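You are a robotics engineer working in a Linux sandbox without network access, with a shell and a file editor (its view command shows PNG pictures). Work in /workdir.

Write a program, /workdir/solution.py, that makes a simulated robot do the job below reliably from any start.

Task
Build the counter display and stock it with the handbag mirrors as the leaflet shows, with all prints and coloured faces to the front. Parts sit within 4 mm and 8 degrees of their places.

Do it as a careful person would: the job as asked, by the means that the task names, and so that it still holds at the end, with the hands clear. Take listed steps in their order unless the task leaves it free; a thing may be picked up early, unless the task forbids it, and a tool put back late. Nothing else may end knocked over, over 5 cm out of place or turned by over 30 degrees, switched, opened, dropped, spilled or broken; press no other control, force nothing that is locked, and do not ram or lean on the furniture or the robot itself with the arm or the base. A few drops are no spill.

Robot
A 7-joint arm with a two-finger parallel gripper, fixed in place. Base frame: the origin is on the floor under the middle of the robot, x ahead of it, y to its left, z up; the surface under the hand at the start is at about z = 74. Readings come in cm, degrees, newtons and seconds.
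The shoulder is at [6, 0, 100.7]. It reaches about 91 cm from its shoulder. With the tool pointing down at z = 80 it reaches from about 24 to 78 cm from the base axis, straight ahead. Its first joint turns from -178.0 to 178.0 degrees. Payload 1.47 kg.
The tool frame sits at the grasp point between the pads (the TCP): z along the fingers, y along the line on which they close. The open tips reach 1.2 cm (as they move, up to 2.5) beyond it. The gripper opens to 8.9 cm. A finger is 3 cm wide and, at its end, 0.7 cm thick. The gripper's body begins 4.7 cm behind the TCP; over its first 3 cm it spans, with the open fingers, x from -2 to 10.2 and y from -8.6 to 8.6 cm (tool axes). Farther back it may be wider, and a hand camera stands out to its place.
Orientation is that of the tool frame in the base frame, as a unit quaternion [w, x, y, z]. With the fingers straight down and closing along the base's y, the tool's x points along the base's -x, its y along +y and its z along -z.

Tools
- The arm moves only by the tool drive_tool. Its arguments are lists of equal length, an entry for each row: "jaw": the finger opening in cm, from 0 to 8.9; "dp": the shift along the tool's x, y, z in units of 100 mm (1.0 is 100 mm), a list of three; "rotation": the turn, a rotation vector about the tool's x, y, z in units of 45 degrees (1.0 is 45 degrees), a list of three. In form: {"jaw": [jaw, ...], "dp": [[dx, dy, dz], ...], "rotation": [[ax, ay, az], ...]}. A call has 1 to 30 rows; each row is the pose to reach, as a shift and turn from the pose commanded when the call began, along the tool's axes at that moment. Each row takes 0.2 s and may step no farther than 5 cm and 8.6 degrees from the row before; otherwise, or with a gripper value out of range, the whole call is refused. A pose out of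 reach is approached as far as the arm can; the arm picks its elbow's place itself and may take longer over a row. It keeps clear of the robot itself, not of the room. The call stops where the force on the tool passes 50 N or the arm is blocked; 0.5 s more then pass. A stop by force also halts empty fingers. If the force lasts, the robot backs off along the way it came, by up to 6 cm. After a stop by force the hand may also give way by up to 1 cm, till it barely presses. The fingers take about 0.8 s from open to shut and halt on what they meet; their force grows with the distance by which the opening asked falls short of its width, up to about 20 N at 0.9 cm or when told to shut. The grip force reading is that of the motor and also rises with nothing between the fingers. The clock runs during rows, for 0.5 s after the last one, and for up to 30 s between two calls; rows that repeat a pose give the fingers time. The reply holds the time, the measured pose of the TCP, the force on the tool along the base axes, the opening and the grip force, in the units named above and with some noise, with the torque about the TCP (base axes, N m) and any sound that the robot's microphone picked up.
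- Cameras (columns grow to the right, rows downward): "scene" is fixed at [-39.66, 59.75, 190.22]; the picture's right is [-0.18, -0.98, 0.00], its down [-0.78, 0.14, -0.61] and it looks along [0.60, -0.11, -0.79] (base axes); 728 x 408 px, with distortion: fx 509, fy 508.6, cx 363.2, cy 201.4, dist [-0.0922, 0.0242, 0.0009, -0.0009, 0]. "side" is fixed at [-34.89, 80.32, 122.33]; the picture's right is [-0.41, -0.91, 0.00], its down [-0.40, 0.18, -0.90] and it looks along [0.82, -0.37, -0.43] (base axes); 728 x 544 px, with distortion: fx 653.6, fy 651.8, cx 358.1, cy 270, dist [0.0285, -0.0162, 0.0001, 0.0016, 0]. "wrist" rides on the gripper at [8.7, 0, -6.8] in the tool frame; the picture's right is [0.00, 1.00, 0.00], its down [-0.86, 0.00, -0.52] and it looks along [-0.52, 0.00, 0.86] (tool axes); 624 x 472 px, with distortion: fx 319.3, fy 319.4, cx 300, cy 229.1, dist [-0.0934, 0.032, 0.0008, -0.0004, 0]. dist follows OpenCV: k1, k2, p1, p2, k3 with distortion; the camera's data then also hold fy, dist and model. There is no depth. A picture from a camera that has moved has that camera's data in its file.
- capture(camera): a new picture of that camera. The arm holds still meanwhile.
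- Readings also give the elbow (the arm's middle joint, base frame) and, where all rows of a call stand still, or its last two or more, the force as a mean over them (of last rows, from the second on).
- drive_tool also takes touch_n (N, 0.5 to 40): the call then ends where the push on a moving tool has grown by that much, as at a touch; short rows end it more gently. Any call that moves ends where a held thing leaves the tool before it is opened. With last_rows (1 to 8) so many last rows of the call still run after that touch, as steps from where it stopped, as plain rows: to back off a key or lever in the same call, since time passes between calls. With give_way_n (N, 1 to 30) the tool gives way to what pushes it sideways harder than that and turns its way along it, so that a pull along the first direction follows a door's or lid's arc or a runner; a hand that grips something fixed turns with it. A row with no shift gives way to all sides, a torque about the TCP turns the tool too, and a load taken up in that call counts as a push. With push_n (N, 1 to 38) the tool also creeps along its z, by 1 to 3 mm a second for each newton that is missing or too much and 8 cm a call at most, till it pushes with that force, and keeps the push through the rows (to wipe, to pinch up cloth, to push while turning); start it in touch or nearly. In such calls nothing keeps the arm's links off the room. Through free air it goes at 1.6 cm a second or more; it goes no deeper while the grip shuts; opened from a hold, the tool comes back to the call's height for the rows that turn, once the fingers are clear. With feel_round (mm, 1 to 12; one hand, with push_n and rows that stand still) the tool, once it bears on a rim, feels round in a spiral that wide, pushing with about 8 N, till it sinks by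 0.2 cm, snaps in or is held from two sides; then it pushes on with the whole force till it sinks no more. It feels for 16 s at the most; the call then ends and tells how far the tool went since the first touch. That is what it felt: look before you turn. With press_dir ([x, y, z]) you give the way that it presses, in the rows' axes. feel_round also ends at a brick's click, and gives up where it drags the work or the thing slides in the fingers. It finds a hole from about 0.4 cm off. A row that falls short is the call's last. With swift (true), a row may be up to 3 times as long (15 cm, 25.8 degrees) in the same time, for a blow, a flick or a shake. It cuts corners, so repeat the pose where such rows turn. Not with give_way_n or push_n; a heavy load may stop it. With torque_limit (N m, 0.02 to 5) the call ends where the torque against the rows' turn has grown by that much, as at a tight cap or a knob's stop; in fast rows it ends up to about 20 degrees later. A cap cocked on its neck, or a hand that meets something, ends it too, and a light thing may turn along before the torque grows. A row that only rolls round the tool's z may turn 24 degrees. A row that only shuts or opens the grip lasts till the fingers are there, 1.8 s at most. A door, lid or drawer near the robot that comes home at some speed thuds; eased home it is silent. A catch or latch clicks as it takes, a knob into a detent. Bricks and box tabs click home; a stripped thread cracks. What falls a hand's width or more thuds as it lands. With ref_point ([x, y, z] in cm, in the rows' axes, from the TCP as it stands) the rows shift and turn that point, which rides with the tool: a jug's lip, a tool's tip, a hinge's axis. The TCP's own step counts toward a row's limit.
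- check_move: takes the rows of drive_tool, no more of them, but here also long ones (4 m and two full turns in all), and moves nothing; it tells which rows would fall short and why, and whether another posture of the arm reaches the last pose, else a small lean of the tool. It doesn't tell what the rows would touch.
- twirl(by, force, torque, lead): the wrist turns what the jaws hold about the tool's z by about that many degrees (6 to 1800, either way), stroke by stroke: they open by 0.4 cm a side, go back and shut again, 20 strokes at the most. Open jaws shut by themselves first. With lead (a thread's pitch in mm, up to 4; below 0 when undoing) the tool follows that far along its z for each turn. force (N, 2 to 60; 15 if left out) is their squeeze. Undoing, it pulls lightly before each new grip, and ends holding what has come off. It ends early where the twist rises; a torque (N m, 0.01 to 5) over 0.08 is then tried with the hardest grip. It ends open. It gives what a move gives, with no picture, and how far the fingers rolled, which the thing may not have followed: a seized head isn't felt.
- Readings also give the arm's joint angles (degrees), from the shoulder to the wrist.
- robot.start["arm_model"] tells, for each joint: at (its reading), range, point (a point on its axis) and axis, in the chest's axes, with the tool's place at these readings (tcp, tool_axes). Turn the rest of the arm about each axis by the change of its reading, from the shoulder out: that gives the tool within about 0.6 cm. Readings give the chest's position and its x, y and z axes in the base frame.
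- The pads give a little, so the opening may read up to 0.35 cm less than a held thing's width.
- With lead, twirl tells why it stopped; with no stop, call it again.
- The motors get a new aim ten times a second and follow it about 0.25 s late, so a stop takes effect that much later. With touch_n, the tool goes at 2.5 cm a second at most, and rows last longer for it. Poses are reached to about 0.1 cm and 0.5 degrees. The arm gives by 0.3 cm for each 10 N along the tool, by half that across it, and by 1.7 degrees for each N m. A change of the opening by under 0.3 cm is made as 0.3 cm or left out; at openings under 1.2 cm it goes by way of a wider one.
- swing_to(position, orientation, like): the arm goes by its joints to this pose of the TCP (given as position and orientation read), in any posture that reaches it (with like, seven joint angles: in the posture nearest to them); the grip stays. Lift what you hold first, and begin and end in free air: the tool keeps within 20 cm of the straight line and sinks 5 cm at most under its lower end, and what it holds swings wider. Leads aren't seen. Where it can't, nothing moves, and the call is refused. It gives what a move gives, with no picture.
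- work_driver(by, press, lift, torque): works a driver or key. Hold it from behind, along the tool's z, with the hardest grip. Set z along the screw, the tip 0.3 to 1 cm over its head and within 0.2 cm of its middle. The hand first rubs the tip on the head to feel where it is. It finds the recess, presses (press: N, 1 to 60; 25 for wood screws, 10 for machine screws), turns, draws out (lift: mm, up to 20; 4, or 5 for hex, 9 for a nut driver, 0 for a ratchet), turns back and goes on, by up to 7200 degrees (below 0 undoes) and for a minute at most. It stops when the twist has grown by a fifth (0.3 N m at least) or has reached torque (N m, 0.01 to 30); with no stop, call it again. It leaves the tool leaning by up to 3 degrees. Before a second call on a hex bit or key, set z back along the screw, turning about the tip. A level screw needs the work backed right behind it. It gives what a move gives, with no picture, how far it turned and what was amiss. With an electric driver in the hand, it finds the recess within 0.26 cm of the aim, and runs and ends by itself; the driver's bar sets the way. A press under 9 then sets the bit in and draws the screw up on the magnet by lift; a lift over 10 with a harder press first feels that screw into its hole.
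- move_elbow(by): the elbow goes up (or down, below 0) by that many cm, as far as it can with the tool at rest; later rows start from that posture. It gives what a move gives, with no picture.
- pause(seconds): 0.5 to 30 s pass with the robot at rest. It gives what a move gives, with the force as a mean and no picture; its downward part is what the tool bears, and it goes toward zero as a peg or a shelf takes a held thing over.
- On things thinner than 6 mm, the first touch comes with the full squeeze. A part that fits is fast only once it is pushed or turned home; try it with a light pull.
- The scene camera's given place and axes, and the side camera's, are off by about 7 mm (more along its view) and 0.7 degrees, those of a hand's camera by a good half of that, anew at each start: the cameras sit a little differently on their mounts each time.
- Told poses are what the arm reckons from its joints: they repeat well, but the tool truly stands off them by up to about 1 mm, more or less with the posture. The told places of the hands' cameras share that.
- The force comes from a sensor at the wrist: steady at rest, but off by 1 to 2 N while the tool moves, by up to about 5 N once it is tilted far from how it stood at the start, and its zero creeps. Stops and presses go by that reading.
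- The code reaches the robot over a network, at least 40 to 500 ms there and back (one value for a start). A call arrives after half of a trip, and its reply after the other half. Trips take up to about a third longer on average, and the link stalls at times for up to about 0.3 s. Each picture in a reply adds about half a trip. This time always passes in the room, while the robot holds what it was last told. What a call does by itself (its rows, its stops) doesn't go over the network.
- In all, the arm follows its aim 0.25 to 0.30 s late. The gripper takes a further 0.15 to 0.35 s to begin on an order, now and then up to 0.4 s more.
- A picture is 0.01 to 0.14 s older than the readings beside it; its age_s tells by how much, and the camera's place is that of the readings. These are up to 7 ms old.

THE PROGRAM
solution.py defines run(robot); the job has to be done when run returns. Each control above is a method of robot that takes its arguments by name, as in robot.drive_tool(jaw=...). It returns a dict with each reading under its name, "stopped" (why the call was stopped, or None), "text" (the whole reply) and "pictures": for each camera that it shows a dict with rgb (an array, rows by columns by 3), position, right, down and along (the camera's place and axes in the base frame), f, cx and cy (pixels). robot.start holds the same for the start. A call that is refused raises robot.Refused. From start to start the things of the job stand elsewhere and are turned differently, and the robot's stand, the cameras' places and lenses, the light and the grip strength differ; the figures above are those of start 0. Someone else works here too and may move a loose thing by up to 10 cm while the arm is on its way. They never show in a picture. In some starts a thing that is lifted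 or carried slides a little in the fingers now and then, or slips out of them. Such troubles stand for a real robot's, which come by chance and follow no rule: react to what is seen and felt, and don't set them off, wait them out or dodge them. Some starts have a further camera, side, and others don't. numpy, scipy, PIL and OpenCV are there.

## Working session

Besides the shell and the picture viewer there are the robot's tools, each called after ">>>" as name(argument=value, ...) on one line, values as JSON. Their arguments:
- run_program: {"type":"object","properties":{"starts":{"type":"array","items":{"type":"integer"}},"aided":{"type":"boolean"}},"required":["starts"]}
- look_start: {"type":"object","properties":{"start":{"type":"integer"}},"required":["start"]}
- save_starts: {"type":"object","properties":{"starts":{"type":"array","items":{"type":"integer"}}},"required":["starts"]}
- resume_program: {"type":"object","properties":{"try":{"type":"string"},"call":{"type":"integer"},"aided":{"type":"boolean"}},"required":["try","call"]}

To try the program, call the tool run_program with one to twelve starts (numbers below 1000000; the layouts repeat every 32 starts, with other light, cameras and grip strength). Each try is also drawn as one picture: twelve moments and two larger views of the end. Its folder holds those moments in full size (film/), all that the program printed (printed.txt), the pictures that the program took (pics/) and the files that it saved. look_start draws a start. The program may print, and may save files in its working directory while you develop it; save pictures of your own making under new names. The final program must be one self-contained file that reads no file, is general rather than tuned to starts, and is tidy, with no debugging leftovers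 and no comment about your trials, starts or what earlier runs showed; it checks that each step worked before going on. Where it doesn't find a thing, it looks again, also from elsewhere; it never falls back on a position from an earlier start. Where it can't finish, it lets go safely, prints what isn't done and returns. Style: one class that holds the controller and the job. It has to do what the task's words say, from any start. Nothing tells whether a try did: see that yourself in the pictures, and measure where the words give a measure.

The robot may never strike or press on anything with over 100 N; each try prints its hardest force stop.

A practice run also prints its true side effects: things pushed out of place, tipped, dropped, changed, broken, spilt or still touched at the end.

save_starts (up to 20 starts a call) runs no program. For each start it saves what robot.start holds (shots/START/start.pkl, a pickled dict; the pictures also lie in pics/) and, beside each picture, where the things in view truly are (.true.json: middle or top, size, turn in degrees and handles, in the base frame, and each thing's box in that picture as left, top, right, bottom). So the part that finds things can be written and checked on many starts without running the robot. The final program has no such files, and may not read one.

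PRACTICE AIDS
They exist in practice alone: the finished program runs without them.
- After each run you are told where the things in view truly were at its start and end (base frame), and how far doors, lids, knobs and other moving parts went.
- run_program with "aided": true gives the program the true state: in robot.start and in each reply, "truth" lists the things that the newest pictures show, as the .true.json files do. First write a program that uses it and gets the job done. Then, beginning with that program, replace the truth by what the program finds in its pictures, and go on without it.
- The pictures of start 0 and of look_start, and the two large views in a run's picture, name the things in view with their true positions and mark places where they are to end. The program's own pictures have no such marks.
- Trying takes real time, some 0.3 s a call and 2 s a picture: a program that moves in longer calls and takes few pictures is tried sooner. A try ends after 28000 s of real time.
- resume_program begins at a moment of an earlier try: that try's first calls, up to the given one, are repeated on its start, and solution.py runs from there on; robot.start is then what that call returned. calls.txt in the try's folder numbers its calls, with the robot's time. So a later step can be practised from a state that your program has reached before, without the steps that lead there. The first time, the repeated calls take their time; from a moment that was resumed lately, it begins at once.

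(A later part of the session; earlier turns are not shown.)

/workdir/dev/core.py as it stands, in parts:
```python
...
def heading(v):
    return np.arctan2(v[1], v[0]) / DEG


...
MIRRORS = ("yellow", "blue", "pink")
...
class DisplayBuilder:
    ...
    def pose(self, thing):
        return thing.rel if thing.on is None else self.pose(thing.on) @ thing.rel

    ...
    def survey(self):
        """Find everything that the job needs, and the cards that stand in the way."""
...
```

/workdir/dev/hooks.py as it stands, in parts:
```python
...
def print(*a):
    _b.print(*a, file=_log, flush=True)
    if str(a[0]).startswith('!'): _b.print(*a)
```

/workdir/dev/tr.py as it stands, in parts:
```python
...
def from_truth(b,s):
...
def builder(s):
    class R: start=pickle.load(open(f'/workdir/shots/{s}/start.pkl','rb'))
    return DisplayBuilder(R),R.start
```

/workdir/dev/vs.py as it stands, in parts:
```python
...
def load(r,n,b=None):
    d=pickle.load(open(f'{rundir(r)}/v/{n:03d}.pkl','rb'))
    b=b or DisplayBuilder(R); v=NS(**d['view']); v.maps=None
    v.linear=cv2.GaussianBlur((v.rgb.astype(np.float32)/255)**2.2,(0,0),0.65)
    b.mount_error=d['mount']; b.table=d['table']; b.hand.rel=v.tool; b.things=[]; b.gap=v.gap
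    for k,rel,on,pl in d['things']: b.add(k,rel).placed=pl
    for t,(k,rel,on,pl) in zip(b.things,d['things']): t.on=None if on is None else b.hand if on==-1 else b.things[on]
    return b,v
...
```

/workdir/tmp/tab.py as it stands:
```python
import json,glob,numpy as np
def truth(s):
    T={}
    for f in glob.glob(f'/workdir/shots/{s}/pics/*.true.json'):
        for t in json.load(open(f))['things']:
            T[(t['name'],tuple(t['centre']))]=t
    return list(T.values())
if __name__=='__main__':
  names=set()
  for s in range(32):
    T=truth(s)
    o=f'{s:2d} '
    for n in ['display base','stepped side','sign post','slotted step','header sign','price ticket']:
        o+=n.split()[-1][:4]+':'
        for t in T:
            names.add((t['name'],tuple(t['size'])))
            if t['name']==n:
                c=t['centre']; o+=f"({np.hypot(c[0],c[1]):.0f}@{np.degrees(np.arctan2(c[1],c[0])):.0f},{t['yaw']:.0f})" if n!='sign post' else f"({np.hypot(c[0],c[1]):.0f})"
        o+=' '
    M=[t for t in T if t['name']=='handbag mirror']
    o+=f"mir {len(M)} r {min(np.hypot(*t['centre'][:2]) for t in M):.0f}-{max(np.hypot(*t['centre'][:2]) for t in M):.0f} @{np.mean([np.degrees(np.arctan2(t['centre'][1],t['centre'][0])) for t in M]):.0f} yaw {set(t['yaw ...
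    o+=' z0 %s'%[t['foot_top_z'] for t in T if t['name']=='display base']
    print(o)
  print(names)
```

>>> run_program(starts=[0,2,4,5,7,8])

```text
start 0: the program ran to its end; ended at 84 s after 44 calls; force stops 0; side effects: none; picture: runs/015_start0/film.png
truly, at the start (base frame, cm): display base middle [44.2, 38.5, 75.0], turned 113.0 degrees; stepped side middle [27.4, 66.3, 80.4], turned -57.0 degrees; sign post middle [23.5, 70.3, 84.3], turned 123.0 degrees; stepped side middle [30.1, 62.1, 80.4], turned -57.0 degrees; sign post middle [25.8, 75.6, 84.3], turned 123.0 degrees; slotted step middle [57.4, 1.3, 74.9], turned 149.0 degrees; slotted step middle [59.6, 10.8, 74.9], turned -47.0 degrees; slotted step middle [65.3, 16.7, 74.9], turned -45.0 degrees; header sign middle [73.3, 25.8, 77.2], turned -51.0 degrees; price ticket middle [69.6, 22.9, 76.5], turned -51.0 degrees; handbag mirror middle [5.8, 56.4, 77.6], turned -42.0 degrees; handbag mirror middle [8.6, 59.5, 77.6], turned -42.0 degrees; handbag mirror middle [11.4, 62.7, 77.6], turned -42.0 degrees; handbag mirror middle [14.1, 54.5, 77.6], turned -42.0 degrees; handbag mirror middle [17.0, 57.6, 77.6], turned -42.0 degrees; handbag mirror middle [11.3, 51.4, 77.6], turned -42.0 degrees
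truly, at the end (base frame, cm): display base middle [44.2, 38.5, 75.0], turned 113.0 degrees; stepped side middle [27.4, 66.3, 80.4], turned -57.0 degrees; sign post middle [23.5, 70.3, 84.3], turned 123.0 degrees; stepped side middle [30.1, 62.1, 80.4], turned -57.0 degrees; sign post middle [25.8, 75.6, 84.3], turned 123.0 degrees; slotted step middle [57.4, 1.3, 74.9], turned 149.0 degrees; slotted step middle [59.6, 10.8, 74.9], turned -47.0 degrees; slotted step middle [65.3, 16.7, 74.9], turned -45.0 degrees; header sign middle [73.3, 25.8, 77.2], turned -51.0 degrees; price ticket middle [69.6, 22.9, 76.5], turned -51.0 degrees; handbag mirror middle [5.8, 56.4, 77.6], turned -42.0 degrees; handbag mirror middle [8.6, 59.5, 77.6], turned -42.0 degrees; handbag mirror middle [11.4, 62.7, 77.6], turned -42.0 degrees; handbag mirror middle [14.1, 54.5, 77.6], turned -42.0 degrees; handbag mirror middle [17.0, 57.6, 77.6], turned -42.0 degrees; handbag mirror middle [11.3, 51.4, 77.6], turned -42.0 degrees
! mount [0.14, -0.18, 0.17, -0.23, -0.06, 0.23] table 74.06 t 83.9 ['p', 'y', 'y', 'p', 'y', 'y', 'p', 'y', 'y']

start 2: the program ran to its end; ended at 88 s after 48 calls; force stops 0; side effects: none; picture: runs/015_start2/film.png
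truly, at the start (base frame, cm): display base middle [42.9, 32.9, 75.0], turned 54.0 degrees; stepped side middle [31.2, 58.5, 80.4], turned -78.0 degrees; sign post middle [29.1, 63.6, 84.3], turned 102.0 degrees; stepped side middle [32.3, 53.6, 80.4], turned -78.0 degrees; sign post middle [33.1, 67.8, 84.3], turned 102.0 degrees; slotted step middle [63.6, -4.9, 74.9], turned -35.0 degrees; slotted step middle [49.1, 15.7, 74.9], turned 50.0 degrees; slotted step middle [67.2, 3.8, 74.9], turned -48.0 degrees; header sign middle [81.4, 24.5, 76.7], turned 131.0 degrees; price ticket middle [70.9, 13.5, 76.5], turned -49.0 degrees; handbag mirror middle [6.3, 47.2, 77.6], turned -39.0 degrees; handbag mirror middle [9.0, 50.5, 77.6], turned -39.0 degrees; handbag mirror middle [11.6, 53.7, 77.6], turned -39.0 degrees; handbag mirror middle [14.8, 45.7, 77.6], turned -39.0 degrees; handbag mirror middle [17.4, 48.9, 77.6], turned -39.0 degrees; handbag mirror middle [12.1, 42.5, 77.6], turned -39.0 degrees
truly, at the end (base frame, cm): display base middle [42.9, 32.9, 75.0], turned 54.0 degrees; stepped side middle [31.2, 58.5, 80.4], turned -78.0 degrees; sign post middle [29.1, 63.6, 84.3], turned 102.0 degrees; stepped side middle [32.3, 53.6, 80.4], turned -78.0 degrees; sign post middle [33.1, 67.8, 84.3], turned 102.0 degrees; slotted step middle [63.6, -4.9, 74.9], turned -35.0 degrees; slotted step middle [49.1, 15.7, 74.9], turned 50.0 degrees; slotted step middle [67.2, 3.8, 74.9], turned -48.0 degrees; header sign middle [81.4, 24.5, 76.7], turned 131.0 degrees; price ticket middle [70.9, 13.5, 76.5], turned -49.0 degrees; handbag mirror middle [6.3, 47.2, 77.6], turned -39.0 degrees; handbag mirror middle [9.0, 50.5, 77.6], turned -39.0 degrees;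 handbag mirror middle [11.6, 53.7, 77.6], turned -39.0 degrees; handbag mirror middle [14.8, 45.7, 77.6], turned -39.0 degrees; handbag mirror middle [17.4, 48.9, 77.6], turned -39.0 degrees; handbag mirror middle [12.1, 42.5, 77.6], turned -39.0 degrees
! trouble the front of a pink is not to be seen
! mount [-0.04, 0.26, 0.51, -0.25, 0.0, 0.12] table 74.0 t 87.7 ['y', 'p', 'p', 'y', 'b', 'p', 'y', 'p', 'p']

start 4: the program ran to its end; ended at 107 s after 45 calls; force stops 0; side effects: none; picture: runs/015_start4/film.png
truly, at the start (base frame, cm): display base middle [44.0, 29.6, 75.0], turned -49.0 degrees; stepped side middle [29.9, 59.6, 80.4], turned -35.0 degrees; sign post middle [24.8, 61.9, 84.3], turned 145.0 degrees; stepped side middle [34.1, 56.7, 80.4], turned -35.0 degrees; sign post middle [24.9, 67.6, 84.3], turned 145.0 degrees; slotted step middle [49.5, 2.9, 74.9], turned -44.0 degrees; slotted step middle [65.6, -3.1, 74.9], turned -40.0 degrees; slotted step middle [66.2, 9.0, 74.9], turned -45.0 degrees; header sign middle [77.8, 26.8, 76.7], turned -53.0 degrees; price ticket middle [70.0, 14.8, 76.5], turned -45.0 degrees; handbag mirror middle [7.4, 44.8, 77.6], turned -43.0 degrees; handbag mirror middle [10.3, 47.9, 77.6], turned -43.0 degrees; handbag mirror middle [13.2, 51.0, 77.6], turned -43.0 degrees; handbag mirror middle [15.8, 42.8, 77.6], turned -43.0 degrees; handbag mirror middle [18.7, 45.8, 77.6], turned -43.0 degrees; handbag mirror middle [12.9, 39.7, 77.6], turned -43.0 degrees
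truly, at the end (base frame, cm): display base middle [44.0, 29.6, 75.0], turned -49.0 degrees; stepped side middle [29.9, 59.6, 80.4], turned -35.0 degrees; sign post middle [24.8, 61.9, 84.3], turned 145.0 degrees; stepped side middle [34.1, 56.7, 80.4], turned -35.0 degrees; sign post middle [24.9, 67.6, 84.3], turned 145.0 degrees; slotted step middle [49.5, 2.9, 74.9], turned -44.0 degrees; slotted step middle [65.6, -3.1, 74.9], turned -40.0 degrees; slotted step middle [66.2, 9.0, 74.9], turned -45.0 degrees; header sign middle [77.8, 26.8, 76.7], turned -53.0 degrees; price ticket middle [70.0, 14.8, 76.5], turned -45.0 degrees; handbag mirror middle [7.4, 44.8, 77.6], turned -43.0 degrees; handbag mirror middle [10.3, 47.9, 77.6], turned -43.0 degrees; handbag mirror middle [13.2, 51.0, 77.6], turned -43.0 degrees; handbag mirror middle [15.8, 42.8, 77.6], turned -43.0 degrees; handbag mirror middle [18.7, 45.8, 77.6], turned -43.0 degrees; handbag mirror middle [12.9, 39.7, 77.6], turned -43.0 degrees
! mount [0.15, -0.02, -0.03, -0.34, 0.01, 0.17] table 74.13 t 106.5 ['p', 'y', 'y', 'p', 'y', 'y', 'p', 'y', 'y']

start 5: the program ran to its end; ended at 100 s after 51 calls; force stops 0; side effects: none; picture: runs/015_start5/film.png
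truly, at the start (base frame, cm): display base middle [40.6, -10.7, 75.0], turned 89.0 degrees; stepped side middle [55.9, 16.2, 80.4], turned -92.0 degrees; sign post middle [55.1, 21.8, 84.3], turned 88.0 degrees; stepped side middle [55.7, 11.2, 80.4], turned -92.0 degrees; sign post middle [60.0, 24.8, 84.3], turned 88.0 degrees; slotted step middle [31.9, -40.8, 74.9], turned -90.0 degrees; slotted step middle [38.9, -43.0, 74.9], turned -89.0 degrees; slotted step middle [46.1, -43.5, 74.9], turned -94.0 degrees; header sign middle [70.7, -41.1, 76.7], turned -95.0 degrees; price ticket middle [53.6, -40.1, 76.5], turned -90.0 degrees; handbag mirror middle [35.9, 27.5, 77.6], turned -95.0 degrees; handbag mirror middle [40.1, 27.1, 77.6], turned -95.0 degrees; handbag mirror middle [44.2, 26.7, 77.6], turned -95.0 degrees; handbag mirror middle [39.3, 19.6, 77.6], turned -95.0 degrees; handbag mirror middle [43.5, 19.2, 77.6], turned -95.0 degrees; handbag mirror middle [35.2, 20.0, 77.6], turned -95.0 degrees
truly, at the end (base frame, cm): display base middle [40.6, -10.7, 75.0], turned 89.0 degrees; stepped side middle [55.9, 16.2, 80.4], turned -92.0 degrees; sign post middle [55.1, 21.8, 84.3], turned 88.0 degrees; stepped side middle [55.7, 11.2, 80.4], turned -92.0 degrees; sign post middle [60.0, 24.8, 84.3], turned 88.0 degrees; slotted step middle [31.9, -40.8, 74.9], turned -90.0 degrees; slotted step middle [38.9, -43.0, 74.9], turned -89.0 degrees; slotted step middle [46.1, -43.5, 74.9], turned -94.0 degrees; header sign middle [70.7, -41.1, 76.7], turned -95.0 degrees; price ticket middle [53.6, -40.1, 76.5], turned -90.0 degrees; handbag mirror middle [35.9, 27.5, 77.6], turned -95.0 degrees; handbag mirror middle [40.1, 27.1, 77.6], turned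 -95.0 degrees; handbag mirror middle [44.2, 26.7, 77.6], turned -95.0 degrees; handbag mirror middle [39.3, 19.6, 77.6], turned -95.0 degrees; handbag mirror middle [43.5, 19.2, 77.6], turned -95.0 degrees; handbag mirror middle [35.2, 20.0, 77.6], turned -95.0 degrees
! trouble the front of a pink is not to be seen
! mount [-0.25, 0.54, 0.91, -0.39, -0.03, -0.11] table 74.11 t 100.0 ['y', 'p', 'p', 'y', 'y', 'p', 'y', 'p', 'p']

start 7: the program ran to its end; ended at 105 s after 45 calls; force stops 0; side effects: none; picture: runs/015_start7/film.png
truly, at the start (base frame, cm): display base middle [49.9, -10.3, 75.0], turned -84.0 degrees; stepped side middle [61.1, 20.6, 80.4], turned -58.0 degrees; sign post middle [57.4, 24.7, 84.3], turned 122.0 degrees; stepped side middle [63.8, 16.3, 80.4], turned -58.0 degrees; sign post middle [59.7, 29.9, 84.3], turned 122.0 degrees; slotted step middle [33.5, -36.5, 74.9], turned -91.0 degrees; slotted step middle [39.8, -39.5, 74.9], turned -92.0 degrees; slotted step middle [46.1, -39.1, 74.9], turned -91.0 degrees; header sign middle [67.4, -50.5, 76.7], turned 86.0 degrees; price ticket middle [53.0, -38.9, 76.5], turned -90.0 degrees; handbag mirror middle [33.1, 29.4, 77.6], turned -80.0 degrees; handbag mirror middle [37.2, 30.1, 77.6], turned -80.0 degrees; handbag mirror middle [41.3, 30.9, 77.6], turned -80.0 degrees; handbag mirror middle [38.5, 22.7, 77.6], turned -80.0 degrees; handbag mirror middle [42.7, 23.5, 77.6], turned -80.0 degrees; handbag mirror middle [34.4, 22.0, 77.6], turned -80.0 degrees
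truly, at the end (base frame, cm): display base middle [49.9, -10.3, 75.0], turned -84.0 degrees; stepped side middle [61.1, 20.6, 80.4], turned -58.0 degrees; sign post middle [57.4, 24.7, 84.3], turned 122.0 degrees; stepped side middle [63.8, 16.3, 80.4], turned -58.0 degrees; sign post middle [59.7, 29.9, 84.3], turned 122.0 degrees; slotted step middle [33.5, -36.5, 74.9], turned -91.0 degrees; slotted step middle [39.8, -39.5, 74.9], turned -92.0 degrees; slotted step middle [46.1, -39.1, 74.9], turned -91.0 degrees; header sign middle [67.4, -50.5, 76.7], turned 86.0 degrees; price ticket middle [53.0, -38.9, 76.5], turned -90.0 degrees; handbag mirror middle [33.1, 29.4, 77.6], turned -80.0 degrees; handbag mirror middle [37.2, 30.1, 77.6], turned -80.0 degrees; handbag mirror middle [41.3, 30.9, 77.6], turned -80.0 degrees; handbag mirror middle [38.5, 22.7, 77.6], turned -80.0 degrees; handbag mirror middle [42.7, 23.5, 77.6], turned -80.0 degrees; handbag mirror middle [34.4, 22.0, 77.6], turned -80.0 degrees
! mount [0.09, -0.02, 0.6, -0.22, -0.02, 0.71] table 74.04 t 103.8 ['p', 'y', 'y', 'p', 'y', 'y', 'p', 'y', 'y']

start 8: the program ran to its end; ended at 98 s after 46 calls; force stops 0; side effects: none; picture: runs/015_start8/film.png
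truly, at the start (base frame, cm): display base middle [38.1, 35.4, 75.0], turned 21.0 degrees; stepped side middle [28.4, 64.4, 80.4], turned -27.0 degrees; sign post middle [23.1, 66.0, 84.3], turned 153.0 degrees; stepped side middle [32.9, 62.1, 80.4], turned -27.0 degrees; sign post middle [22.4, 71.7, 84.3], turned 153.0 degrees; slotted step middle [50.0, 0.7, 74.9], turned -44.0 degrees; slotted step middle [54.4, 8.9, 74.9], turned -39.0 degrees; slotted step middle [60.9, 12.1, 74.9], turned -44.0 degrees; header sign middle [69.4, 30.4, 76.7], turned -51.0 degrees; price ticket middle [66.5, 15.9, 76.5], turned -48.0 degrees; handbag mirror middle [0.3, 49.2, 77.6], turned -45.0 degrees; handbag mirror middle [3.3, 52.2, 77.6], turned -45.0 degrees; handbag mirror middle [6.2, 55.1, 77.6], turned -45.0 degrees; handbag mirror middle [8.5, 46.8, 77.6], turned -45.0 degrees; handbag mirror middle [11.5, 49.8, 77.6], turned -45.0 degrees; handbag mirror middle [5.6, 43.9, 77.6], turned -45.0 degrees
truly, at the end (base frame, cm): display base middle [38.1, 35.4, 75.0], turned 21.0 degrees; stepped side middle [28.4, 64.4, 80.4], turned -27.0 degrees; sign post middle [23.1, 66.0, 84.3], turned 153.0 degrees; stepped side middle [32.9, 62.1, 80.4], turned -27.0 degrees; sign post middle [22.4, 71.7, 84.3], turned 153.0 degrees; slotted step middle [50.0, 0.7, 74.9], turned -44.0 degrees; slotted step middle [54.4, 8.9, 74.9], turned -39.0 degrees; slotted step middle [60.9, 12.1, 74.9], turned -44.0 degrees; header sign middle [69.4, 30.4, 76.7], turned -51.0 degrees; price ticket middle [66.5, 15.9, 76.5], turned -48.0 degrees; handbag mirror middle [0.3, 49.2, 77.6], turned -45.0 degrees; handbag mirror middle [3.3, 52.2, 77.6], turned -45.0 degrees; handbag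 mirror middle [6.2, 55.1, 77.6], turned -45.0 degrees; handbag mirror middle [8.5, 46.8, 77.6], turned -45.0 degrees; handbag mirror middle [11.5, 49.8, 77.6], turned -45.0 degrees; handbag mirror middle [5.6, 43.9, 77.6], turned -45.0 degrees
! trouble the front of a pink is not to be seen
! mount [0.19, -0.03, 0.24, 0.1, -0.33, 0.11] table 73.95 t 97.1 ['p', 'p', 'y', 'p', 'y', 'y', 'p', 'p', 'y']
```

```bash
cd /workdir && grep -h "stats" runs/015_start*/log.txt | grep -v "stats [pyb]"; grep -v "stats" runs/015_start5/log.txt | cut -c1-200; grep stats runs/015_start0/log.txt;  grep stats runs/015_start8/log.txt | head -22
```

```text
     stats ticket 0 36 [-1.69  1.72 -0.53] [0.79 0.71 0.22] [0.0, 0.0, 0.33]
     stats header 0 36 [-1.08  0.94  0.06] [0.64 0.71 0.21] [0.0, 0.0, 1.0]
     stats ticket 0 36 [-1.5   1.56 -0.46] [0.6  0.56 0.14] [0.0, 0.0, 0.3]
     stats header 180 36 [-0.1   0.08 -0.12] [0.12 0.01 0.01] [0.0, 0.0, 0.0]
     stats ticket 0 36 [-1.29  1.7  -0.53] [0.68 0.63 0.19] [0.0, 0.0, 0.22]
     stats header 0 36 [-0.32  0.8   0.24] [0.62 0.71 0.29] [0.0, 0.0, 0.86]
     stats ticket 0 36 [-1.75  1.74 -0.51] [0.8  0.72 0.2 ] [0.0, 0.0, 0.32]
     stats header 0 36 [-0.46  0.78  0.26] [0.63 0.71 0.26] [0.0, 0.0, 0.9]
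     stats ticket 0 36 [-1.41  1.74 -0.53] [0.64 0.57 0.18] [0.0, 0.0, 0.22]
     stats header 0 36 [-0.02  0.07 -0.12] [0.11 0.02 0.02] [0.0, 0.0, 0.0]
     stats ticket 0 36 [-1.61  1.58 -0.47] [0.58 0.53 0.12] [0.0, 0.0, 0.23]
     stats header 0 36 [-0.89  0.8   0.22] [0.62 0.67 0.26] [0.0, 0.0, 0.9]
  locate base True [41.0, -11.07, 74.2, 0.33, -0.06, 88.61] [(np.float64(0.54), 0.94), (np.float64(0.39), 0.94), (np.float64(0.15), 0.57), (np.float64(0.12), 0.57)] 4.8s
   fit base+0 v[0, 1, 2, 3, 4, 5] share 0.93 n 725 d [0.22, 0.36, 0.01, -0.0, 0.03, -0.24] sd [0.21, 0.07, 0.05, 0.1, 0.09, 0.34] 0.4s
  locate leaflet True [75.72, -24.33, 74.38, 0.04, -0.26, -91.47] [(np.float64(0.93), 0.86)] 3.2s
  locate plan True [73.98, 20.02, 74.18, -0.36, 0.11, -113.82] [(np.float64(0.77), 0.88)] 2.7s
  locate parts rack True [56.16, 18.1, 74.09, -0.07, 0.0, -92.21] [(np.float64(0.87), 0.67), (np.float64(0.35), 0.65), (np.float64(0.32), 0.67), (np.float64(0.3), 0.61)] 17.6s
  locate mirror rack True [39.49, 19.55, 74.1, -0.09, 0.04, -95.57] [(np.float64(0.83), 0.85), (np.float64(0.29), 0.64), (np.float64(0.18), 0.57)] 8.0s
  locate sign rack True [56.11, -40.33, 74.08, 0.03, 0.09, -89.89] [(np.float64(0.97), 0.89), (np.float64(0.61), 0.89), (np.float64(0.43), 0.6), (np.float64(0.33), 0.6)] 7.8s
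  locate step True [38.91, -43.12, 74.2, -0.04, 0.02, 90.36] [(np.float64(0.92), 0.79), (np.float64(0.88), 0.86), (np.float64(0.88), 0.76), (np.float64(0.61), 0.54)] 6.3s
  locate step True [46.14, -43.68, 74.16, 0.02, -0.0, -94.27] [(np.float64(0.88), 0.87), (np.float64(0.88), 0.74), (np.float64(0.61), 0.58), (np.float64(0.19), 0.57)] 4.1s
  locate step True [31.89, -40.92, 74.17, -0.08, 0.04, 89.63] [(np.float64(0.88), 0.74), (np.float64(0.19), 0.51), (np.float64(0.19), 0.48), (np.float64(0.18), 0.57)] 6.1s
  locate header True [70.82, -41.33, 74.09, 0.25, -0.33, -94.89] [(np.float64(0.9), 0.54)] 4.7s
   fit base+0 v[6, 7, 8, 9] share 0.95 n 1230 d [0.06, 0.01, -0.1, -0.12, 0.12, 0.41] sd [0.01, 0.01, 0.04, 0.07, 0.07, 0.33] 2.1s
   fit base+0 v[6, 7, 8, 9] share 0.95 n 1230 d [0.0, -0.0, 0.0, -0.05, 0.05, 0.01] sd [0.01, 0.01, 0.01, 0.07, 0.06, 0.05] 0.2s
   fit base+0 v[6, 7, 8, 9] share 0.70 n 1230 d [-0.0, 0.01, 0.0, 0.03, -0.05, 0.0] sd [0.01, 0.01, 0.01, 0.07, 0.07, 0.05] 0.3s
   fit base+0 v[6, 7, 8, 9] share 0.95 n 1231 d [0.0, 0.0, -0.0, -0.04, 0.03, -0.0] sd [0.01, 0.01, 0.04, 0.07, 0.06, 0.23] 0.5s
   fit leaflet+0 v[0, 1, 2, 3, 4, 5] share 0.88 n 206 d [-0.36, -0.13, 0.01, -0.07, 0.02, 0.42] sd [0.02, 0.03, 0.04, 0.17, 0.1, 0.08] 0.2s
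   fit plan+0 v[0, 1, 2, 3, 4, 5] share 0.68 n 162 d [-0.11, -0.37, 0.09, -0.07, -0.05, -0.04] sd [0.03, 0.02, 0.04, 0.16, 0.1, 0.12] 0.1s
   fit parts rack+4 v[0, 1, 2, 3, 4, 5] share 0.76 n 1807 d [-0.11, -0.24, -0.02, 0.0, -0.02, 0.44] sd [0.02, 0.03, 0.03, 0.13, 0.13, 0.15] 0.3s
   fit mirror rack+9 v[0, 1, 2, 3, 4, 5] share 0.77 n 1973 d [0.03, -0.13, 0.08, -0.01, -0.0, 0.09] sd [0.03, 0.02, 0.06, 0.19, 0.19, 0.16] 0.6s
   fit sign rack+1 v[0, 1, 2, 3, 4, 5] share 0.87 n 962 d [-0.34, 0.06, -0.17, -0.01, -0.03, 0.35] sd [0.04, 0.02, 0.06, 0.19, 0.19, 0.16] 0.3s
   fit step+0 v[0, 1, 2, 3, 4, 5] share 0.89 n 441 d [0.2, -0.05, -0.1, -0.0, -0.0, 0.41] sd [0.03, 0.01, 0.05, 0.2, 0.18, 0.08] 0.1s
   fit step+0 v[0, 1, 2, 3, 4, 5] share 0.81 n 579 d [-0.17, 0.06, -0.18, -0.01, -0.0, 0.38] sd [0.04, 0.01, 0.06, 0.2, 0.18, 0.1] 0.2s
   fit step+0 v[0, 1, 2, 3, 4, 5] share 0.84 n 327 d [0.17, -0.02, -0.11, -0.01, 0.01, 0.4] sd [0.02, 0.01, 0.05, 0.2, 0.18, 0.08] 0.1s
   fit header+0 v[0, 1, 2, 3, 4, 5] share 0.81 n 440 d [-0.35, 0.03, -0.1, 0.08, -0.02, 0.27] sd [0.04, 0.04, 0.06, 0.17, 0.17, 0.16] 0.2s
   fit sign rack+1 v[10] share 0.95 n 323 d [0.13, -0.04, 0.09, 0.18, -0.06, 0.15] sd [0.01, 0.02, 0.03, 0.1, 0.11, 0.1] 0.3s
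   fit header+0 v[11] share 0.92 n 154 d [0.14, -0.06, 0.07, 0.1, -0.08, 0.11] sd [0.01, 0.02, 0.03, 0.12, 0.13, 0.11] 0.3s
   fit mirror rack+9 v[12] share 0.72 n 1074 d [-0.06, -0.03, -0.01, 0.05, -0.02, 0.3] sd [0.01, 0.02, 0.02, 0.12, 0.12, 0.09] 0.8s
   fit mirror rack+9 v[13] share 0.76 n 1076 d [-0.0, 0.1, -0.07, -0.02, 0.02, 0.02] sd [0.01, 0.02, 0.02, 0.12, 0.11, 0.09] 0.8s
   fit mirror rack+9 v[14] share 0.70 n 1100 d [-0.01, -0.08, 0.02, 0.07, -0.03, -0.1] sd [0.01, 0.02, 0.02, 0.12, 0.11, 0.09] 0.4s
   fit mirror rack+9 v[15] share 0.75 n 1115 d [0.03, 0.04, -0.03, 0.02, 0.05, 0.11] sd [0.01, 0.01, 0.03, 0.12, 0.12, 0.08] 0.3s
! trouble the front of a pink is not to be seen
! mount [-0.25, 0.54, 0.91, -0.39, -0.03, -0.11] table 74.11 t 100.0 ['y', 'p', 'p', 'y', 'y', 'p', 'y', 'p', 'p']
     stats ticket 0 36 [-1.69  1.72 -0.53] [0.79 0.71 0.22] [0.0, 0.0, 0.33]
     stats header 0 36 [-1.08  0.94  0.06] [0.64 0.71 0.21] [0.0, 0.0, 1.0]
     stats pink 180 36 [-1.23  0.81 -0.3 ] [0.43 0.34 0.1 ] [0.0, 0.0, 0.68]
     stats pink 180 36 [-2.14  0.01  0.02] [0.49 0.25 0.33] [0.0, 0.01, 0.03]
     stats pink 180 36 [-1.34  0.63 -1.81] [0.25 0.02 0.06] [1.0, 0.0, 0.0]
     stats pink 180 36 [-1.16  0.72 -0.36] [0.48 0.34 0.14] [0.0, 0.0, 0.49]
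     stats pink 180 36 [-1.86 -0.05  0.09] [0.49 0.25 0.34] [0.0, 0.08, 0.02]
     stats pink 180 36 [-1.46  0.63 -1.87] [0.24 0.02 0.07] [1.0, 0.0, 0.0]
     stats pink 180 36 [-1.25  0.8  -0.32] [0.37 0.35 0.13] [0.0, 0.0, 0.61]
     stats pink 180 36 [-1.9  -0.07  0.09] [0.49 0.28 0.35] [0.0, 0.25, 0.0]
     stats pink 180 36 [-1.52  0.63 -1.88] [0.26 0.02 0.07] [1.0, 0.0, 0.0]
     stats pink 0 36 [-1.7   0.92 -1.38] [0.19 0.02 0.03] [0.93, 0.0, 0.0]
     stats pink 0 36 [-1.49  0.8  -1.23] [0.24 0.02 0.03] [0.07, 0.0, 0.0]
     stats pink 180 36 [-1.19  0.7  -0.39] [0.47 0.35 0.14] [0.0, 0.0, 0.41]
     stats pink 0 36 [-1.71  0.98 -1.4 ] [0.2  0.03 0.02] [0.72, 0.0, 0.0]
     stats pink 0 36 [-1.52  0.88 -1.33] [0.22 0.02 0.02] [0.73, 0.0, 0.0]
     stats pink 0 36 [-1.54  0.8  -1.22] [0.27 0.02 0.03] [0.06, 0.0, 0.0]
     stats pink 180 72 [-1.14  0.8  -0.33] [0.38 0.31 0.11] [0.0, 0.0, 0.63]
     stats ticket 0 36 [-1.61  1.58 -0.47] [0.58 0.53 0.12] [0.0, 0.0, 0.23]
     stats header 0 36 [-0.89  0.8   0.22] [0.62 0.67 0.26] [0.0, 0.0, 0.9]
     stats pink 180 36 [-1.15  0.8  -0.31] [0.4  0.31 0.09] [0.0, 0.0, 0.69]
     stats pink 180 36 [-2.09  0.08 -0.03] [0.44 0.22 0.32] [0.0, 0.0, 0.12]
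     stats pink 180 36 [-1.33  0.66 -1.69] [0.25 0.02 0.05] [1.0, 0.0, 0.0]
     stats pink 180 36 [-0.95  0.73 -0.35] [0.48 0.33 0.1 ] [0.0, 0.0, 0.49]
     stats pink 180 36 [-1.71 -0.    0.07] [0.48 0.24 0.33] [0.0, 0.0, 0.03]
     stats pink 180 36 [-1.38  0.66 -1.78] [0.25 0.01 0.06] [1.0, 0.0, 0.0]
     stats pink 180 36 [-0.98  0.79 -0.32] [0.35 0.3  0.1 ] [0.0, 0.0, 0.65]
     stats pink 180 36 [-1.6  -0.03  0.08] [0.49 0.27 0.34] [0.0, 0.12, 0.04]
     stats pink 180 36 [-1.22  0.66 -1.84] [0.24 0.01 0.04] [1.0, 0.0, 0.0]
     stats pink 0 36 [-1.56  0.93 -1.3 ] [0.16 0.02 0.04] [0.46, 0.0, 0.0]
     stats pink 180 36 [-2.11  0.07 -0.01] [0.45 0.22 0.32] [0.0, 0.0, 0.09]
     stats pink 0 36 [-1.56  0.78 -1.15] [0.19 0.02 0.03] [0.0, 0.0, 0.0]
     stats pink 180 36 [-0.92  0.7  -0.37] [0.47 0.32 0.1 ] [0.0, 0.0, 0.4]
     stats pink 0 36 [-1.6   0.94 -1.36] [0.15 0.01 0.03] [0.83, 0.0, 0.0]
     stats pink 0 36 [-1.49  0.86 -1.27] [0.18 0.02 0.03] [0.28, 0.0, 0.0]
     stats pink 180 36 [-1.6  -0.03  0.08] [0.48 0.26 0.34] [0.0, 0.11, 0.02]
     stats pink 0 36 [-1.6   0.93 -1.29] [0.21 0.02 0.04] [0.43, 0.0, 0.0]
     stats pink 180 72 [-1.7   0.08 -0.07] [0.68 0.26 0.35] [0.0, 0.07, 0.09]
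     stats pink 0 36 [-1.65  0.78 -1.15] [0.25 0.02 0.02] [0.0, 0.0, 0.0]
     stats pink 180 72 [-1.01  0.74 -0.36] [0.42 0.3  0.11] [0.0, 0.0, 0.5]
```

```bash
cd /workdir && ls runs/015_start5/v | wc -l && python3 dev/vs.py 15_5 "range(6,18)" 4 0.8 0
```

```text
16Traceback (most recent call last):
  File "/workdir/dev/vs.py", line 37, in <module>
    b,v=load(a[1],n); im=draw(b,v,sc,None if ov else [],crop); im=np.ascontiguousarray(im)
        ~~~~^^^^^^^^
  File "/workdir/dev/vs.py", line 12, in load
    d=pickle.load(open(f'{rundir(r)}/v/{n:03d}.pkl','rb'))
                  ~~~~^^^^^^^^^^^^^^^^^^^^^^^^^^^^^^^^^^^
FileNotFoundError: [Errno 2] No such file or directory: '/workdir/runs/015_start5/v/016.pkl'
```

View /workdir/tmp/a.png

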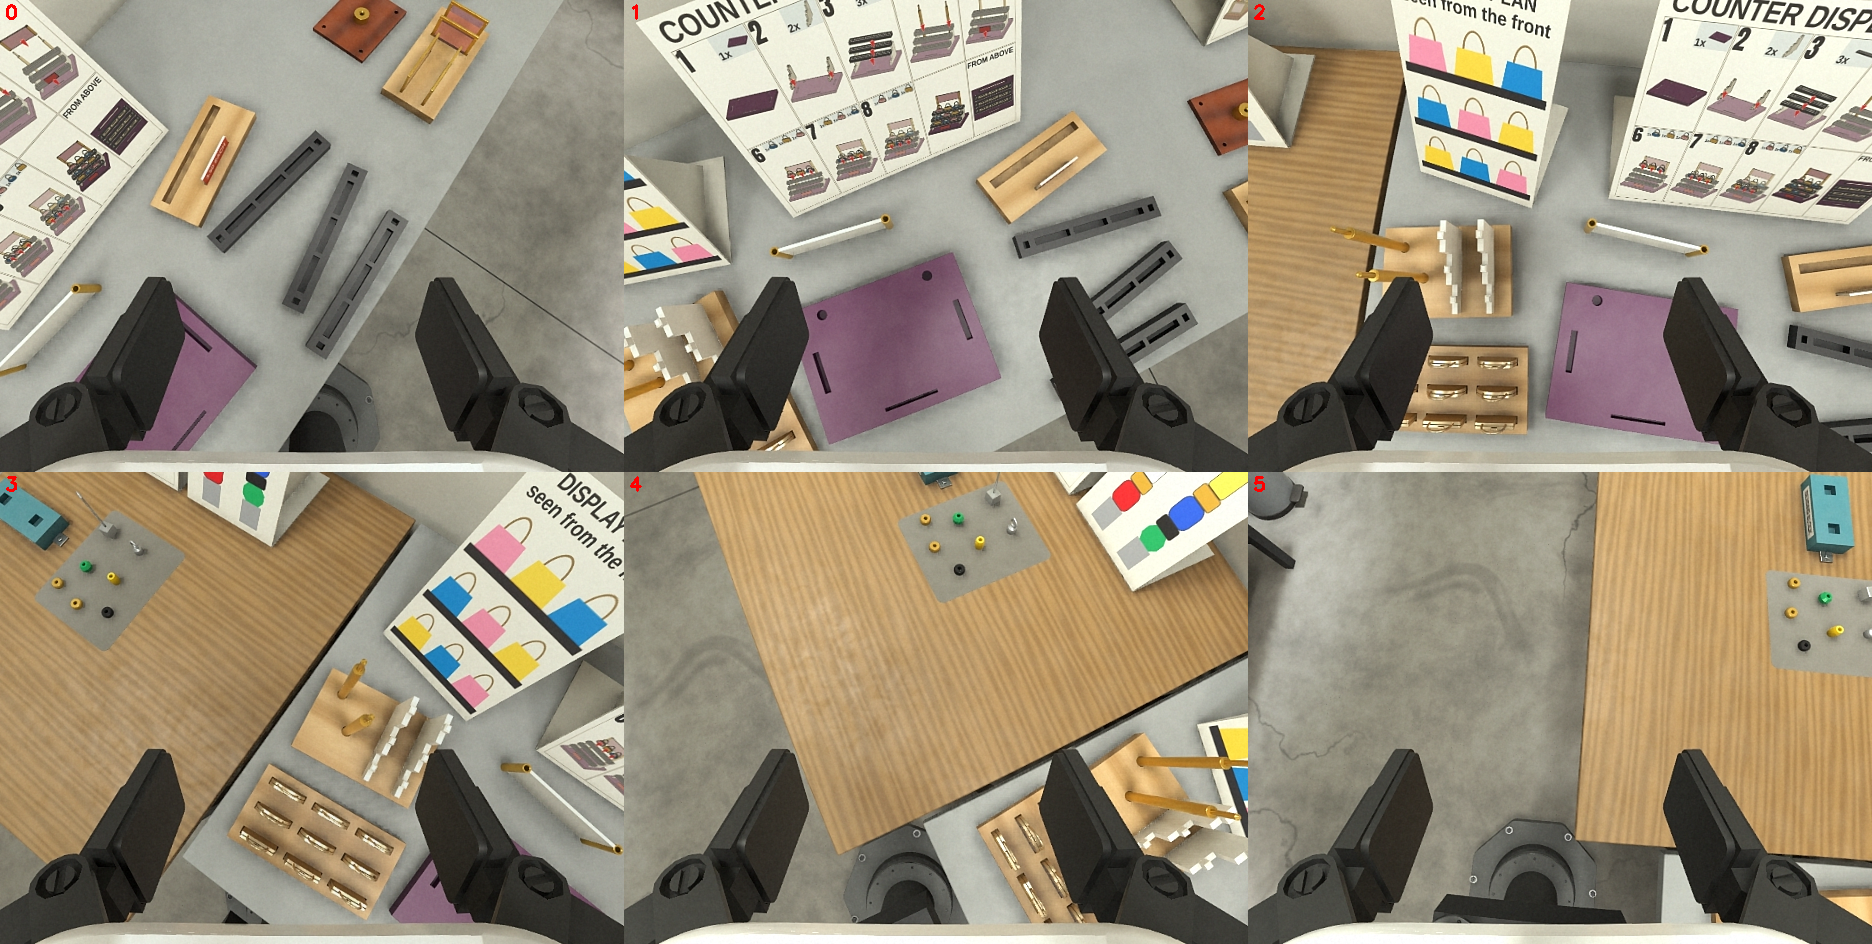

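```bash
cd /workdir && python3 dev/vs.py 15_5 "range(10,16)" 3 1 0
```

```text
(no output)
```

View /workdir/tmp/a.png

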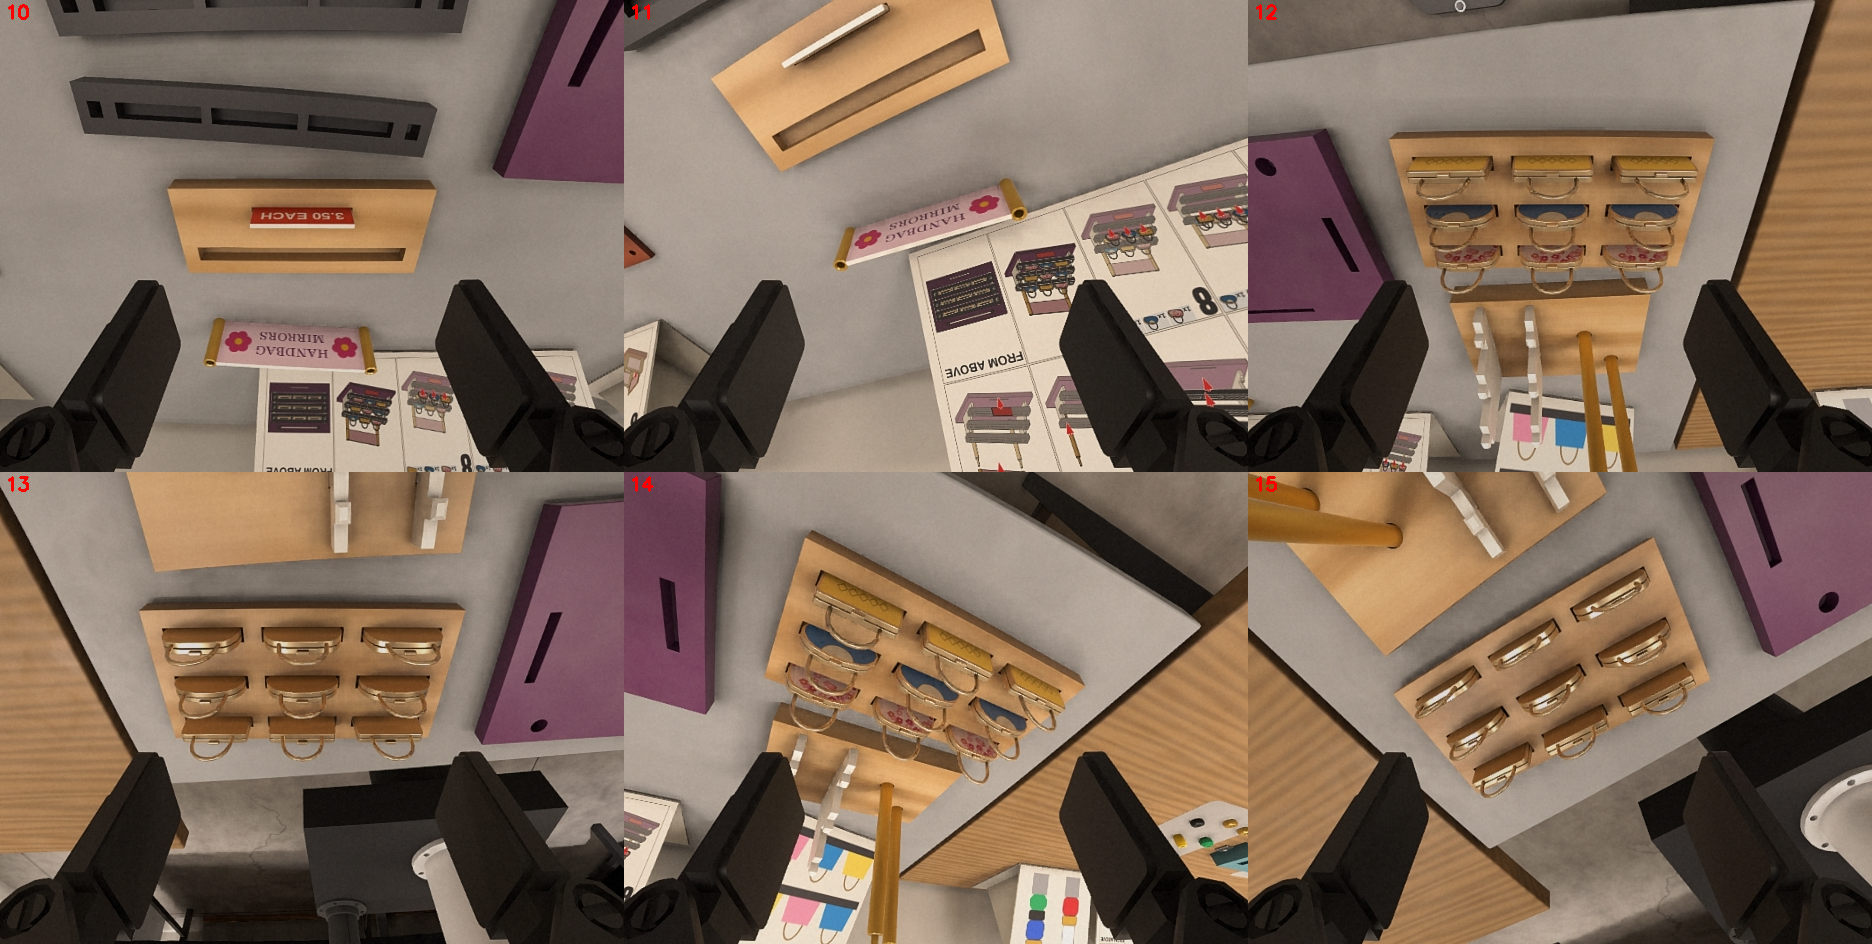

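```bash
cd /workdir && python3 - <<'E'
import re,glob,numpy as np
P={'pink':(.77,-.34),'blue':(0,.05),'yellow':(.64,-1.8),'back':(.87,-1.28)}
for f in sorted(glob.glob('runs/015_*/log.txt')):
    G={}
    for l in open(f):
        m=re.search(r'stats (pink|yellow|blue) \d+ \d+ \[(.*?)\]',l)
        if m:
            c=np.array(m[2].split(),float); k=min(P,key=lambda k:np.linalg.norm((c[1:]-P[k])*[2,1])); G.setdefault(k,[]).append(c)
    print(f[5:16],' '.join(f'{k} {np.min(v,0)[1]:.2f}..{np.max(v,0)[1]:.2f},{np.min(v,0)[2]:.2f}..{np.max(v,0)[2]:.2f} |' for k,v in sorted(G.items())))
E
cat > dev/t_sv.py <<'E'
from tr import *
import glob,re
np.set_printoptions(precision=2,suppress=True,linewidth=200)
for d in sorted(glob.glob(f'/workdir/runs/{int(sys.argv[1]):03d}_start*')):
    s=int(re.search(r'start(\d+)',d)[1]); b,_=builder(s%32); from_truth(b,s%32); TR=[(t.kind,b.pose(t)) for t in b.things]; o=f'{s}: '
    for k,P in pickle.load(open(d+'/survey.pkl','rb')):
        e=[(np.linalg.norm((P-T)[:3,3]),(heading(P[:,0])-heading(T[:,0])+90)%360-90) for kk,T in TR if kk==k]
        if e and k not in('post','side') and (k not in MIRRORS or min(e)[0]>.4 or abs(min(e)[1])>3): o+=k[:6]+' (%.2f,%.0f) '%min(e)
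    print(o)
E
cd dev; python3 t_sv.py 15 | cut -c1-200
```

```text
015_start0/ back 0.80..0.98,-1.40..-1.22 | blue -0.07..0.01,0.02..0.09 | pink 0.70..0.81,-0.39..-0.30 | yellow 0.63..0.63,-1.88..-1.81 |
015_start2/ back 0.83..0.87,-1.27..-1.21 | blue -0.13..-0.05,0.05..0.16 | pink 0.72..0.81,-0.29..-0.25 | yellow 0.61..0.63,-1.85..-1.74 |
015_start4/ back 0.78..0.92,-1.40..-1.17 | blue -0.09..-0.03,0.05..0.11 | pink 0.65..0.78,-0.35..-0.30 | yellow 0.60..0.62,-1.85..-1.78 |
015_start5/ back 0.86..0.94,-1.31..-1.20 | blue -0.13..0.07,-0.00..0.16 | pink 0.75..0.88,-0.28..-0.23 | yellow 0.60..0.62,-1.83..-1.77 |
015_start7/ back 0.89..0.92,-1.32..-1.29 | blue -0.08..-0.02,0.08..0.13 | pink 0.73..0.80,-0.34..-0.31 | yellow 0.63..0.65,-1.83..-1.72 |
015_start8/ back 0.78..0.94,-1.36..-1.15 | blue -0.03..0.08,-0.07..0.08 | pink 0.70..0.80,-0.37..-0.31 | yellow 0.66..0.66,-1.84..-1.69 |
0: base (0.08,-0) parts  (0.09,0) mirror (0.07,180) yellow (4.13,180) yellow (4.17,180) yellow (4.21,180) sign r (0.09,-1) ticket (0.09,-1) step (0.38,180) step (0.21,-0) step (0.36,-0) header (0.10,-
2: base (0.07,-0) parts  (0.06,0) mirror (0.04,-0) pink (4.14,-0) pink (4.26,-0) sign r (0.09,0) ticket (0.09,0) step (0.07,180) step (0.11,-0) step (0.08,180) header (0.14,-0) 
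4: base (0.13,-0) parts  (0.13,0) mirror (0.13,180) yellow (4.19,180) yellow (4.21,180) yellow (4.24,180) sign r (0.13,-0) ticket (0.13,-0) step (0.27,0) step (0.24,-0) step (0.16,0) header (0.11,-1) 
5: base (0.14,-0) parts  (0.08,0) mirror (0.10,-0) pink (4.16,-0) yellow (4.22,180) pink (4.20,-0) sign r (0.05,1) ticket (0.06,1) step (0.14,180) step (0.12,0) step (0.08,180) header (0.12,0) 
7: base (0.12,-1) parts  (0.34,-0) mirror (0.12,180) yellow (4.24,180) yellow (4.29,180) yellow (4.34,180) sign r (0.29,-0) ticket (0.29,-0) step (0.66,180) step (0.69,-0) step (0.66,180) header (0.48
8: base (0.06,0) parts  (0.16,0) mirror (0.12,180) pink (4.33,180) yellow (4.10,180) pink (4.28,180) sign r (0.13,-0) ticket (0.13,-0) step (0.06,-0) step (0.12,180) step (0.07,180) header (0.08,0) 
```

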